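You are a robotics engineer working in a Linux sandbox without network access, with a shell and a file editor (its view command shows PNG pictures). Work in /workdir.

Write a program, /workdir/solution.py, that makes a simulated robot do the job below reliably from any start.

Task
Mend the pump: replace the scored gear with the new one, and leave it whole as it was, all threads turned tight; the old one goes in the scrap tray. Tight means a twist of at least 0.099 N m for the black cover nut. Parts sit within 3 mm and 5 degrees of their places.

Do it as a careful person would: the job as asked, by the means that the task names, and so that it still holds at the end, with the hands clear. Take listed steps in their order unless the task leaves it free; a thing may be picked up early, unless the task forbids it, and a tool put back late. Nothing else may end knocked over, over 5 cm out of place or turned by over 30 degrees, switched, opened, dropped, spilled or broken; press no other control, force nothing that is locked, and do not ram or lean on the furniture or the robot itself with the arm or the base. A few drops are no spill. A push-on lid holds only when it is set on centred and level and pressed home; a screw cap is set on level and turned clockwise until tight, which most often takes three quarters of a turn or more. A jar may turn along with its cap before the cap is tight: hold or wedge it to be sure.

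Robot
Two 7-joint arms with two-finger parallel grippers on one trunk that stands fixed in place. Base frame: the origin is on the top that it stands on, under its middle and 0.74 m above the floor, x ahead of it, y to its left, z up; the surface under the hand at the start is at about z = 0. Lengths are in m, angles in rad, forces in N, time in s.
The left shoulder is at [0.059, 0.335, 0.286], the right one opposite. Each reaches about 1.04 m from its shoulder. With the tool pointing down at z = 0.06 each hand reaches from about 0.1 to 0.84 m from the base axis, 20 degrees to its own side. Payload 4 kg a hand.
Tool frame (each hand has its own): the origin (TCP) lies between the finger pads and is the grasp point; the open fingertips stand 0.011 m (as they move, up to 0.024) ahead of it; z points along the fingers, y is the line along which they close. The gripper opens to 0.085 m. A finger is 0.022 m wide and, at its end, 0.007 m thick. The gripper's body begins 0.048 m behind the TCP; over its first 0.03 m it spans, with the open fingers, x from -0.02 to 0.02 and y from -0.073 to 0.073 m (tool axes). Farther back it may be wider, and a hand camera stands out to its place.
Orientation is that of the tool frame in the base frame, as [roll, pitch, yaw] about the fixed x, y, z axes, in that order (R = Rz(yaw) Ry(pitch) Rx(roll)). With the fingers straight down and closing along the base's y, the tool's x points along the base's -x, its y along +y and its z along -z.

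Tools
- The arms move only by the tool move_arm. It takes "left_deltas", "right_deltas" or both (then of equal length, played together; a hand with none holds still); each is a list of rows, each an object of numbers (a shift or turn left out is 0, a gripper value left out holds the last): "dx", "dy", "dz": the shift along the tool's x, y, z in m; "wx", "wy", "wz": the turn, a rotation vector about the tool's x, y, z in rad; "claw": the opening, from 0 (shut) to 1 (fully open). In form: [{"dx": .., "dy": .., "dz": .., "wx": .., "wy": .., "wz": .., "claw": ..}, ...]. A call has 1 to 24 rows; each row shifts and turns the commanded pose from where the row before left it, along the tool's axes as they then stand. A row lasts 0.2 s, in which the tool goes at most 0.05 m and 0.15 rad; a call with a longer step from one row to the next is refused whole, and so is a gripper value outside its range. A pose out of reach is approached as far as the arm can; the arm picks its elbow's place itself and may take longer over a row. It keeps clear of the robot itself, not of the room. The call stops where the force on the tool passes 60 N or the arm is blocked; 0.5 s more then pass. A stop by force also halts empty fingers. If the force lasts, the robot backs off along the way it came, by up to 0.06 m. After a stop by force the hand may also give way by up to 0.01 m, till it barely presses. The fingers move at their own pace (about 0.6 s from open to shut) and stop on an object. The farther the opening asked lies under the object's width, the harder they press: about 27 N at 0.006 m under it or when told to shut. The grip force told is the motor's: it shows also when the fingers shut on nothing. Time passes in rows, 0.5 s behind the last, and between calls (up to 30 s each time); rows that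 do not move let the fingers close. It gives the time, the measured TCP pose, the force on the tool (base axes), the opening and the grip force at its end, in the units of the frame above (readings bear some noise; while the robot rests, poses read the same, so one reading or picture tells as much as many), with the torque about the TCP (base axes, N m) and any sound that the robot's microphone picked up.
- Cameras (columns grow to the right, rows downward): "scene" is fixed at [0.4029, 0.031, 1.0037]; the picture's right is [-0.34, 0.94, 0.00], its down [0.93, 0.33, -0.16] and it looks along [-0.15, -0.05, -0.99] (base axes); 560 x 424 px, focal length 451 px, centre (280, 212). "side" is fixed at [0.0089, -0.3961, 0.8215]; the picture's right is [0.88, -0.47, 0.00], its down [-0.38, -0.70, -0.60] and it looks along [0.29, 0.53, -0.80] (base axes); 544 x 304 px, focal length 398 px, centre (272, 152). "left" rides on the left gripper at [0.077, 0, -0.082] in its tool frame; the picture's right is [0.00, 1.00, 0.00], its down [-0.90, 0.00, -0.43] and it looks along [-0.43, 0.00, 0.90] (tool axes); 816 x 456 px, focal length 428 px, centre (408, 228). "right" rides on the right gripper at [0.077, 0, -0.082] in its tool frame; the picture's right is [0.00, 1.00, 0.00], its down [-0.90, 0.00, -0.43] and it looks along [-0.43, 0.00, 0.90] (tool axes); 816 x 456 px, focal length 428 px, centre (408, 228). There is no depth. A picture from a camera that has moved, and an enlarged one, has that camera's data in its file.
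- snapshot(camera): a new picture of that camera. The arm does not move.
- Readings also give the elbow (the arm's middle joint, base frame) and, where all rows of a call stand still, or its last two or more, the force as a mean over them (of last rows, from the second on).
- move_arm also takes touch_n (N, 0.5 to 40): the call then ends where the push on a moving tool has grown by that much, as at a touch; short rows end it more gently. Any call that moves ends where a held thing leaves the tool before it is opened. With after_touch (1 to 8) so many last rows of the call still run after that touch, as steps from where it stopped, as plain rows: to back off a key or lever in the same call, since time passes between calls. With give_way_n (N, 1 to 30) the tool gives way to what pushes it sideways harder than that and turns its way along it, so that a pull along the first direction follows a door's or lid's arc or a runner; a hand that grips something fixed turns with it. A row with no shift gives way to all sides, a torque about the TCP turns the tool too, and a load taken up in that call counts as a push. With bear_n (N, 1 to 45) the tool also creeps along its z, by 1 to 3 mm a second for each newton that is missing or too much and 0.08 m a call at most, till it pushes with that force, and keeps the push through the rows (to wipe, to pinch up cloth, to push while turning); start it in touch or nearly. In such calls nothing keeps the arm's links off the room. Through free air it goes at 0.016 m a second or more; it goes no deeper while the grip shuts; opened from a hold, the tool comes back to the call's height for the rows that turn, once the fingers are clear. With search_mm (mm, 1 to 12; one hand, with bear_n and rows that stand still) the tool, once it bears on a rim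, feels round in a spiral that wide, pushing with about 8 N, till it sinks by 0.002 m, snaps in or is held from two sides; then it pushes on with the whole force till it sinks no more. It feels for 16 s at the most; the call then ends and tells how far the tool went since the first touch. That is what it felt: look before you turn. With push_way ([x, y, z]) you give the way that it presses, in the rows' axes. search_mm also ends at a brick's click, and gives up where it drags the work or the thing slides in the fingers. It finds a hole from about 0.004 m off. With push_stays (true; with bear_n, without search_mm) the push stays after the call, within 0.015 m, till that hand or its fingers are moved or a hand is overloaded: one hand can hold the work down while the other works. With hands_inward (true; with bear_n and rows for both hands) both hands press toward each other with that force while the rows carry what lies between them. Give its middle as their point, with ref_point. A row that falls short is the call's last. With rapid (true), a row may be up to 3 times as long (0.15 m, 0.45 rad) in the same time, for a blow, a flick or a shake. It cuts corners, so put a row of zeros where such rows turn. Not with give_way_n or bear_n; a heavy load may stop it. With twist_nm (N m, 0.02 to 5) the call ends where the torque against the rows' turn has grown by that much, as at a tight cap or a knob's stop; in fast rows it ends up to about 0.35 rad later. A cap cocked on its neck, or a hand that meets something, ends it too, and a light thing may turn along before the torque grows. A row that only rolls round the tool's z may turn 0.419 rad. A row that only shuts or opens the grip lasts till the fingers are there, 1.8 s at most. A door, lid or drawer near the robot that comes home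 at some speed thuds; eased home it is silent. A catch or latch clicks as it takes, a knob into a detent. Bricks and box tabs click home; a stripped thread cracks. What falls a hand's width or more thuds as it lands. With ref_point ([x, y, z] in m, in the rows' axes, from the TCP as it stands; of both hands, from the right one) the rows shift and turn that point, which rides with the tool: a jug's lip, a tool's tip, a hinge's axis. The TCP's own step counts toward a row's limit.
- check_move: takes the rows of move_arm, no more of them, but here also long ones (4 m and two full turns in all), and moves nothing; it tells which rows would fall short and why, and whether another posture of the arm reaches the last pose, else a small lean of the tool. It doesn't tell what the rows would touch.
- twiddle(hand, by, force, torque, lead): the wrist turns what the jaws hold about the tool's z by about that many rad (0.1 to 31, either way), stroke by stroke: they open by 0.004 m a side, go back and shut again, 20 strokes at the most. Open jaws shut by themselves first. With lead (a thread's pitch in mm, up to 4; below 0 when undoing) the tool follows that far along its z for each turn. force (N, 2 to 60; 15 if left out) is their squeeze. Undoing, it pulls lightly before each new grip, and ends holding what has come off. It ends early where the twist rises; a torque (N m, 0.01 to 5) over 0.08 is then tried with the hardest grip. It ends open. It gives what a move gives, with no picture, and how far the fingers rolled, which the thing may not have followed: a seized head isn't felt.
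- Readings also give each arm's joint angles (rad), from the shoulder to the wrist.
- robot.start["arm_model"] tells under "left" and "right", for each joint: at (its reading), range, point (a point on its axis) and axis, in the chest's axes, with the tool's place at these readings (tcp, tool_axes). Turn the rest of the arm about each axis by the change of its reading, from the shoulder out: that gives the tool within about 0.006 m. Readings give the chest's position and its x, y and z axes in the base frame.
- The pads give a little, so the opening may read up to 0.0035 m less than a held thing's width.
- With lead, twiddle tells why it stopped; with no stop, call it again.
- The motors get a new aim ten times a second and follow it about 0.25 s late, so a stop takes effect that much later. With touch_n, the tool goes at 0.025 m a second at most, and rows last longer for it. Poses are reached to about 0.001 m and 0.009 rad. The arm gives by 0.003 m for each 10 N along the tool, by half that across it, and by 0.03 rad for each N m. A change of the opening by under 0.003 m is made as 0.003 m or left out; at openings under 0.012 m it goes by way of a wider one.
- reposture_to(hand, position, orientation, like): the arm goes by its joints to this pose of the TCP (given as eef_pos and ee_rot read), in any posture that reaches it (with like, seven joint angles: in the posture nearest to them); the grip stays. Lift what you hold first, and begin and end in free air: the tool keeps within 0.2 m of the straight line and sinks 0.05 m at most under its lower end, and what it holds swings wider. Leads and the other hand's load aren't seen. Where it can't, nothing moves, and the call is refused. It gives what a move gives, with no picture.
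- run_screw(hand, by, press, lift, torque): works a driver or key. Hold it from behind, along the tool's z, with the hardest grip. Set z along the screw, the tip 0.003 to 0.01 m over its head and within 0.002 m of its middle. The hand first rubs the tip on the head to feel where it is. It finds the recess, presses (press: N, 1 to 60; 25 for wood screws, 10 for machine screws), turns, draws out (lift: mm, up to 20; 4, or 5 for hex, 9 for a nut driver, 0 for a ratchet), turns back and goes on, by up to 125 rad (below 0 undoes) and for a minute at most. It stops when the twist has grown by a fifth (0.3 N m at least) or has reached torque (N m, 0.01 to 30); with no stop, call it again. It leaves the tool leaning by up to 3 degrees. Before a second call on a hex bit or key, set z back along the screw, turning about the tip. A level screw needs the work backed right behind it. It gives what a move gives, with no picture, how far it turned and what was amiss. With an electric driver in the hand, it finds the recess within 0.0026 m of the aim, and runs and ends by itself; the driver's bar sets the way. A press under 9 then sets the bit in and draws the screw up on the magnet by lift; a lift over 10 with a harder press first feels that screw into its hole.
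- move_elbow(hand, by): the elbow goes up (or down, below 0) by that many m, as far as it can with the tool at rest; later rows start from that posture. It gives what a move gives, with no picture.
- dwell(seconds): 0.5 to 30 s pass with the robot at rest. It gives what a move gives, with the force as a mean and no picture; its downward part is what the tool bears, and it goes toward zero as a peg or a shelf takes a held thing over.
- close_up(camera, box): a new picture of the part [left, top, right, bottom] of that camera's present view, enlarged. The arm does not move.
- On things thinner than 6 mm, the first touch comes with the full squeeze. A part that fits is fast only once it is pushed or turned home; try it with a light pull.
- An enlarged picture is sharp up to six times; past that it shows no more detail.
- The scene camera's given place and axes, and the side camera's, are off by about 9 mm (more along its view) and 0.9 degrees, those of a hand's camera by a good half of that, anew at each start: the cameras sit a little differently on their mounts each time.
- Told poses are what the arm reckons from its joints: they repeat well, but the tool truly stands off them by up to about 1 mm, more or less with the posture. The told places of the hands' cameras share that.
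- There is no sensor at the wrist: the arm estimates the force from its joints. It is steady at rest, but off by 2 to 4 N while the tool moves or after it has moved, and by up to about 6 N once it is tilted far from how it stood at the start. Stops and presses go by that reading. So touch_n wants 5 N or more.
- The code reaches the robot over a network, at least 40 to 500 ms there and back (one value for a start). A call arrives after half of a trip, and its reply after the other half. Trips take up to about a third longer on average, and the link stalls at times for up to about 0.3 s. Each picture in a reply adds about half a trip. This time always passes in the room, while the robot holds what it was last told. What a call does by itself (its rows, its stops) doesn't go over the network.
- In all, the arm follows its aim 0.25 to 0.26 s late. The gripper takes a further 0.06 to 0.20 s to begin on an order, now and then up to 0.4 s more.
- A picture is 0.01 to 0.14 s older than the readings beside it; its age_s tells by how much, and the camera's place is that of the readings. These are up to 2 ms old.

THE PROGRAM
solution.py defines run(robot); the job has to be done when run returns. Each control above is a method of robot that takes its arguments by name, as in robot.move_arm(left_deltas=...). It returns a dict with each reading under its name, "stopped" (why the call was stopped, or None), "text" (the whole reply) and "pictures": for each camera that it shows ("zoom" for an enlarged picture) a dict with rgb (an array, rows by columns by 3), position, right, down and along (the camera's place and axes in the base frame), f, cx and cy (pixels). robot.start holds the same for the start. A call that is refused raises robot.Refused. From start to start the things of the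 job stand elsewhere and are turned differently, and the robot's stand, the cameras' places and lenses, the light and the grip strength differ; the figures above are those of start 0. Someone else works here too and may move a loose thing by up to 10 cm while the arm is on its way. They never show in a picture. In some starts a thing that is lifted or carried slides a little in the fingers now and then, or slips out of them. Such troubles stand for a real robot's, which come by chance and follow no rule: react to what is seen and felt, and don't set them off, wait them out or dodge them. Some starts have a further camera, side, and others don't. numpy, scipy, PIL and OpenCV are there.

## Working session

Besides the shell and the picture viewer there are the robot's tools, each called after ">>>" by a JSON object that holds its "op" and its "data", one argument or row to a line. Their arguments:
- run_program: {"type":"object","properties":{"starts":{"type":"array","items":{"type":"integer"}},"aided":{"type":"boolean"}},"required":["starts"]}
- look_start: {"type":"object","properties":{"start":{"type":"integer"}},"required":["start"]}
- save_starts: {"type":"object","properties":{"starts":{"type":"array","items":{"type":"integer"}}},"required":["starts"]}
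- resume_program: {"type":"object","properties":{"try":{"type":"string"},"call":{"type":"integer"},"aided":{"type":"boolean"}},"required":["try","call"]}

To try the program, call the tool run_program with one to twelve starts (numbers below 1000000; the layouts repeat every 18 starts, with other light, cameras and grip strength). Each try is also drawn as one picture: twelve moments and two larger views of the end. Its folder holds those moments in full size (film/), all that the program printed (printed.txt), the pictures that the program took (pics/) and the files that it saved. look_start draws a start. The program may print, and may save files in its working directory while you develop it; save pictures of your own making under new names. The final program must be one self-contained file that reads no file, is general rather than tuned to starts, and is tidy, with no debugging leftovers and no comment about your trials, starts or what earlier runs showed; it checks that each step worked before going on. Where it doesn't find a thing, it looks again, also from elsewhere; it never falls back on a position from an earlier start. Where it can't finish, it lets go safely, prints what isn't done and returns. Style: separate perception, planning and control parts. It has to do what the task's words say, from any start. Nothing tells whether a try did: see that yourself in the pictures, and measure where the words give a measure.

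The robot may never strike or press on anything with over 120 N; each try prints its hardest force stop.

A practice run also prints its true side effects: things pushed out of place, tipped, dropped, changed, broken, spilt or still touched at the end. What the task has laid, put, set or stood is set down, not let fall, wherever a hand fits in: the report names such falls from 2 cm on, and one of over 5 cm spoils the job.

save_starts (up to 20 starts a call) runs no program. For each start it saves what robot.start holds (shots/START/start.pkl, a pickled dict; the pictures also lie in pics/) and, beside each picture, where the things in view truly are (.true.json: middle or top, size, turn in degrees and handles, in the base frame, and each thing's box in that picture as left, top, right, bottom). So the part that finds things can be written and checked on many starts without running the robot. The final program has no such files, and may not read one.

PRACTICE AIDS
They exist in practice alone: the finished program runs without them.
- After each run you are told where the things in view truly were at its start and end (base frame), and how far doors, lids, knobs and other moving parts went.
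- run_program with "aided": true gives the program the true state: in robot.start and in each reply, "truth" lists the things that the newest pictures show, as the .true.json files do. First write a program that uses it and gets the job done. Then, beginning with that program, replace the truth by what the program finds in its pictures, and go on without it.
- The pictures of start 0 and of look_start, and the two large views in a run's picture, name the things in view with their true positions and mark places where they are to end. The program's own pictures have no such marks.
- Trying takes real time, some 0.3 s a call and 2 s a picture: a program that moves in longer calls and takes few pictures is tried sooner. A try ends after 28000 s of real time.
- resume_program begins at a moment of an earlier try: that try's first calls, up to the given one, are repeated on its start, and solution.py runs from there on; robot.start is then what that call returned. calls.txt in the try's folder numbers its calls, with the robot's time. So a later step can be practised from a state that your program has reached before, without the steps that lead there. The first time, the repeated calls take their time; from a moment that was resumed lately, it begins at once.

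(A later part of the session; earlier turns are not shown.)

```bash
cd /workdir && ls runs && ls runs/013_start4 && cat tools/lib1.py
```

```text
002_start0
003_start0
004_start0
004_start3
004_start5
005_start3
006_start3
007_start3
008_start3
009_start3
010_start3
011_start3
012_start3
013_start0
013_start1
013_start10
013_start11
013_start15
013_start2
013_start4
013_start5
013_start6
013_start7
013_start8
013_start9
calls.txt
film
film.png
gear0.pkl
gear0.png
gear0z.pkl
gear0z.png
gear1.pkl
gear1.png
gear1z.pkl
gear1z.png
gearheld0.pkl
gearheld0.png
gearheld0z.pkl
gearheld0z.png
gearheld1.pkl
gearheld1.png
gearheld1z.pkl
gearheld1z.png
lf40.pkl
lf40.png
lf40z.pkl
lf40z.png
lf85a.pkl
lf85a.png
lf85b.pkl
lf85b.png
lnut.pkl
lnut.png
lnutz.pkl
lnutz.png
log.txt
lost.pkl
lost.png
lsurvey.pkl
lsurvey.png
lwhole0.pkl
lwhole0.png
lwhole0z.pkl
lwhole0z.png
lwhole1.pkl
lwhole1.png
lwhole1z.pkl
lwhole1z.png
lwhole2.pkl
lwhole2.png
lwhole2z.pkl
lwhole2z.png
pics
printed.txt
rf40.pkl
rf40.png
rf40z.pkl
rf40z.png
rf85a.pkl
rf85a.png
rf85b.pkl
rf85b.png
rnut.pkl
rnut.png
rnutz.pkl
rnutz.png
rsurvey.pkl
rsurvey.png
rwhole0.pkl
rwhole0.png
rwhole0z.pkl
rwhole0z.png
rwhole1.pkl
rwhole1.png
rwhole1z.pkl
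rwhole1z.png
rwhole2.pkl
rwhole2.png
rwhole2z.pkl
rwhole2z.png
solution.py
import numpy as np, pickle, math
from scipy.spatial.transform import Rotation as Rot
from PIL import Image
LOG=open('log.txt','a',buffering=1)
def log(*a): print(*a,file=LOG)
def down(yaw=0.0, tilt=0.0):
    R0=np.array([[-1,0,0],[0,1,0],[0,0,-1.]])
    return Rot.from_euler('z',yaw).as_matrix()@R0@Rot.from_euler('y',tilt).as_matrix()
class Arm:
    def __init__(s,robot,hand):
        s.r=robot;s.h=hand;s.upd(robot.start);s.cp=s.p.copy();s.cR=s.R.copy();s.n=0
    def upd(s,rep):
        s.rep=rep
        s.p=np.array(rep[s.h+'_eef_pos']);s.R=Rot.from_euler('xyz',rep[s.h+'_ee_rot']).as_matrix()
        s.w=rep[s.h+'_width'];s.f=np.array(rep[s.h+'_wrist_force']);s.q=np.array(rep[s.h+'_joint angles'])
        return rep
    def rows(s,p,R,claw=None,step=0.04,turn=0.14,n=None):
        dp=np.asarray(p)-s.cp; rv=Rot.from_matrix(s.cR.T@R).as_rotvec()
        n=n or max(1,math.ceil(np.linalg.norm(dp)/step),math.ceil(np.linalg.norm(rv)/turn))
        out=[];Rc=s.cR
        for i in range(n):
            d=Rc.T@dp/n;w=rv/n
            row=dict(dx=d[0],dy=d[1],dz=d[2],wx=w[0],wy=w[1],wz=w[2])
            row={k:float(v) for k,v in row.items()}
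            if claw is not None: row['claw']=claw/0.085
            out.append(row);Rc=Rc@Rot.from_rotvec(w).as_matrix()
        return out
    def play(s,rows,**k):
        for i in range(0,len(rows),24):
            part=rows[i:i+24]
            rep=s.upd(s.r.move_arm(**{s.h+'_deltas':part},**k))
            path=[(s.cp,s.cR)]
            for r in part:
                p,R=path[-1]
                d=np.array([r.get(a,0) for a in('dx','dy','dz')]);w=np.array([r.get(a,0) for a in('wx','wy','wz')])
                for u in np.arange(1,21)/20: path.append((p+R@d*u,R@Rot.from_rotvec(w*u).as_matrix()))
            if rep['stopped']:
                log('STOP',rep['stopped'])
                s.cp,s.cR=min(path,key=lambda a:np.linalg.norm(a[0]-s.p)+0.05*np.linalg.norm(a[1]-s.R));break
            s.cp,s.cR=path[-1]
            if 'bear_n' in k: s.cp=s.cp+s.cR[:,2]*((s.p-s.cp)@s.cR[:,2])
        return rep
    def st(s,tag=''):
        r=s.rep;h=s.h
        log(h[0],tag,'t',r['time'],'p',s.p,'err mm',np.round((s.p-s.cp)*1e3,1),'mrad',np.round(Rot.from_matrix(s.cR.T@s.R).as_rotvec()*1e3).astype(int),'w',s.w,'ff',r[h+'_finger_force'],'F',s.f,'Tz',r[h+'_wrist_torque'][2],'q',np.round(s.q,2))
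    def go(s,p,R=None,claw=None,step=0.04,turn=0.14,tag='go',**k):
        R=s.cR if R is None else R
        rep=s.play(s.rows(p,R,claw,step,turn),**k);s.st(tag)
        return rep
    def grip(s,width):
        rep=s.play([{'claw':float(np.clip(width/0.085,0,1))}]);s.st('grip');return rep
    def roll(s,a,dz=0,per=0.41,**k):
        n=math.ceil(abs(a)/per)
        if dz: k['rapid']=True
        rep=s.play([{'wz':a/n,'dz':dz/n}]*n,**k);s.st('roll %.2f'%a);return rep
    def look(s,name,P=None,half=60):
        pic=s.r.snapshot(camera=s.h)['pictures'][s.h];s.save(pic,name)
        if P is not None:
            u,v=proj(pic,P);H,W=pic['rgb'].shape[:2]
            u=np.clip(u,half*1.79,W-half*1.79);v=np.clip(v,half,H-half)
            box=[int(u-half*1.79),int(v-half),int(u+half*1.79),int(v+half)]
            s.save(s.r.close_up(camera=s.h,box=box)['pictures']['zoom'],name+'z')
    def save(s,pic,name):
        d=dict(pic);d.update(p=s.p,R=s.R,w=s.w,q=s.q,hand=s.h);pickle.dump(d,open(name+'.pkl','wb'))
        Image.fromarray(np.asarray(pic['rgb']).astype('uint8')).save(name+'.png')
def proj(pic,P):
    d=np.asarray(P)-pic['position'];z=d@pic['along']
    return np.stack([pic['cx']+pic['f']*(d@pic['right'])/z,pic['cy']+pic['f']*(d@pic['down'])/z],-1)
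def things(rep,name):
    T=rep['truth']
    if isinstance(T,dict): T=T.get('things',T)
    return [t for t in T if t['name']==name and 'centre' in t]
def truth(A,*names):
    rep=A.r.snapshot(camera='scene')
    T=rep['truth']
    for t in T:
        if any(n in t['name'] for n in names) and 'centre' in t: log('   truth',t['name'],t['centre'],t.get('yaw'),t.get('tilt'),t.get('foot_top_z'),t.get('size'))
def ring(L,name,P,z,yaws,half,back=0.035):
    y0=None
    for i,yaw in enumerate(yaws):
        R=down(yaw)
        if y0 is not None and abs(yaw-y0)>2.5: L.go(L.cp,down((yaw+y0)/2))
        L.go(np.array([P[0],P[1],z])+R[:,0]*back,R);y0=yaw
        L.look(f'{name}{i}',P,half)
class Kin:
    def __init__(s,start,hand):
        m=start['arm_model'][hand];c=np.array(start['chest position'])
        s.q0=np.array(m['at']);s.pt=np.array(m['point'])+c;s.ax=np.array(m['axis']);s.ax/=np.linalg.norm(s.ax,axis=1)[:,None]
        s.tcp=np.array(m['tcp'])+c;s.R0=np.array(m['tool_axes']).T;s.lim=np.array(m['range'])
    def fk(s,q):
        R=np.eye(3);t=np.zeros(3);P=[];A=[]
        for p,a,d in zip(s.pt,s.ax,q-s.q0):
            P.append(R@p+t);A.append(R@a);r=Rot.from_rotvec(a*d).as_matrix()
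            t=t+R@(p-r@p);R=R@r
        return R@s.tcp+t,R@s.R0,np.array(P),np.array(A)
def up(A,by=0.3):
    try: A.upd(A.r.move_elbow(hand=A.h,by=by))
    except A.r.Refused as e: log('refused',e)
    A.st('elbow');log('  elbow',A.rep[A.h+'_elbow'])
def turn_to(A,p,yaw0,yaw1,**k):
    n=max(1,math.ceil(abs(yaw1-yaw0)/1.5));p0=A.cp.copy();rows=[]
    for i in range(1,n+1): A.go(p0+(np.array(p)-p0)*i/n,down(yaw0+(yaw1-yaw0)*i/n),**k)
def descend(A,p,R,z0,stages=3,**k):
    """come down to p from z0, correcting by the measured error"""
    off=np.zeros(3);rot=np.zeros(3)
    for z in np.linspace(z0,p[2],stages+1):
        t=np.array([p[0],p[1],z]);A.go(t+off,Rot.from_rotvec(rot).as_matrix()@R,step=0.02,tag='desc',**k)
        off+=t-A.p;rot+=Rot.from_matrix(R@A.R.T).as_rotvec()
        log('    miss mm',np.round((A.p-t)*1e3,1),np.round(Rot.from_matrix(R@A.R.T).as_rotvec()*1e3))
def box(A,name,b):
    A.save(A.r.close_up(camera=A.h,box=b)['pictures']['zoom'],name)
def sync(A,g=0.5):
    A.cp=A.cp+g*(A.p-A.cp);A.cR=A.cR@Rot.from_rotvec(0.3*Rot.from_matrix(A.cR.T@A.R).as_rotvec()).as_matrix()
```

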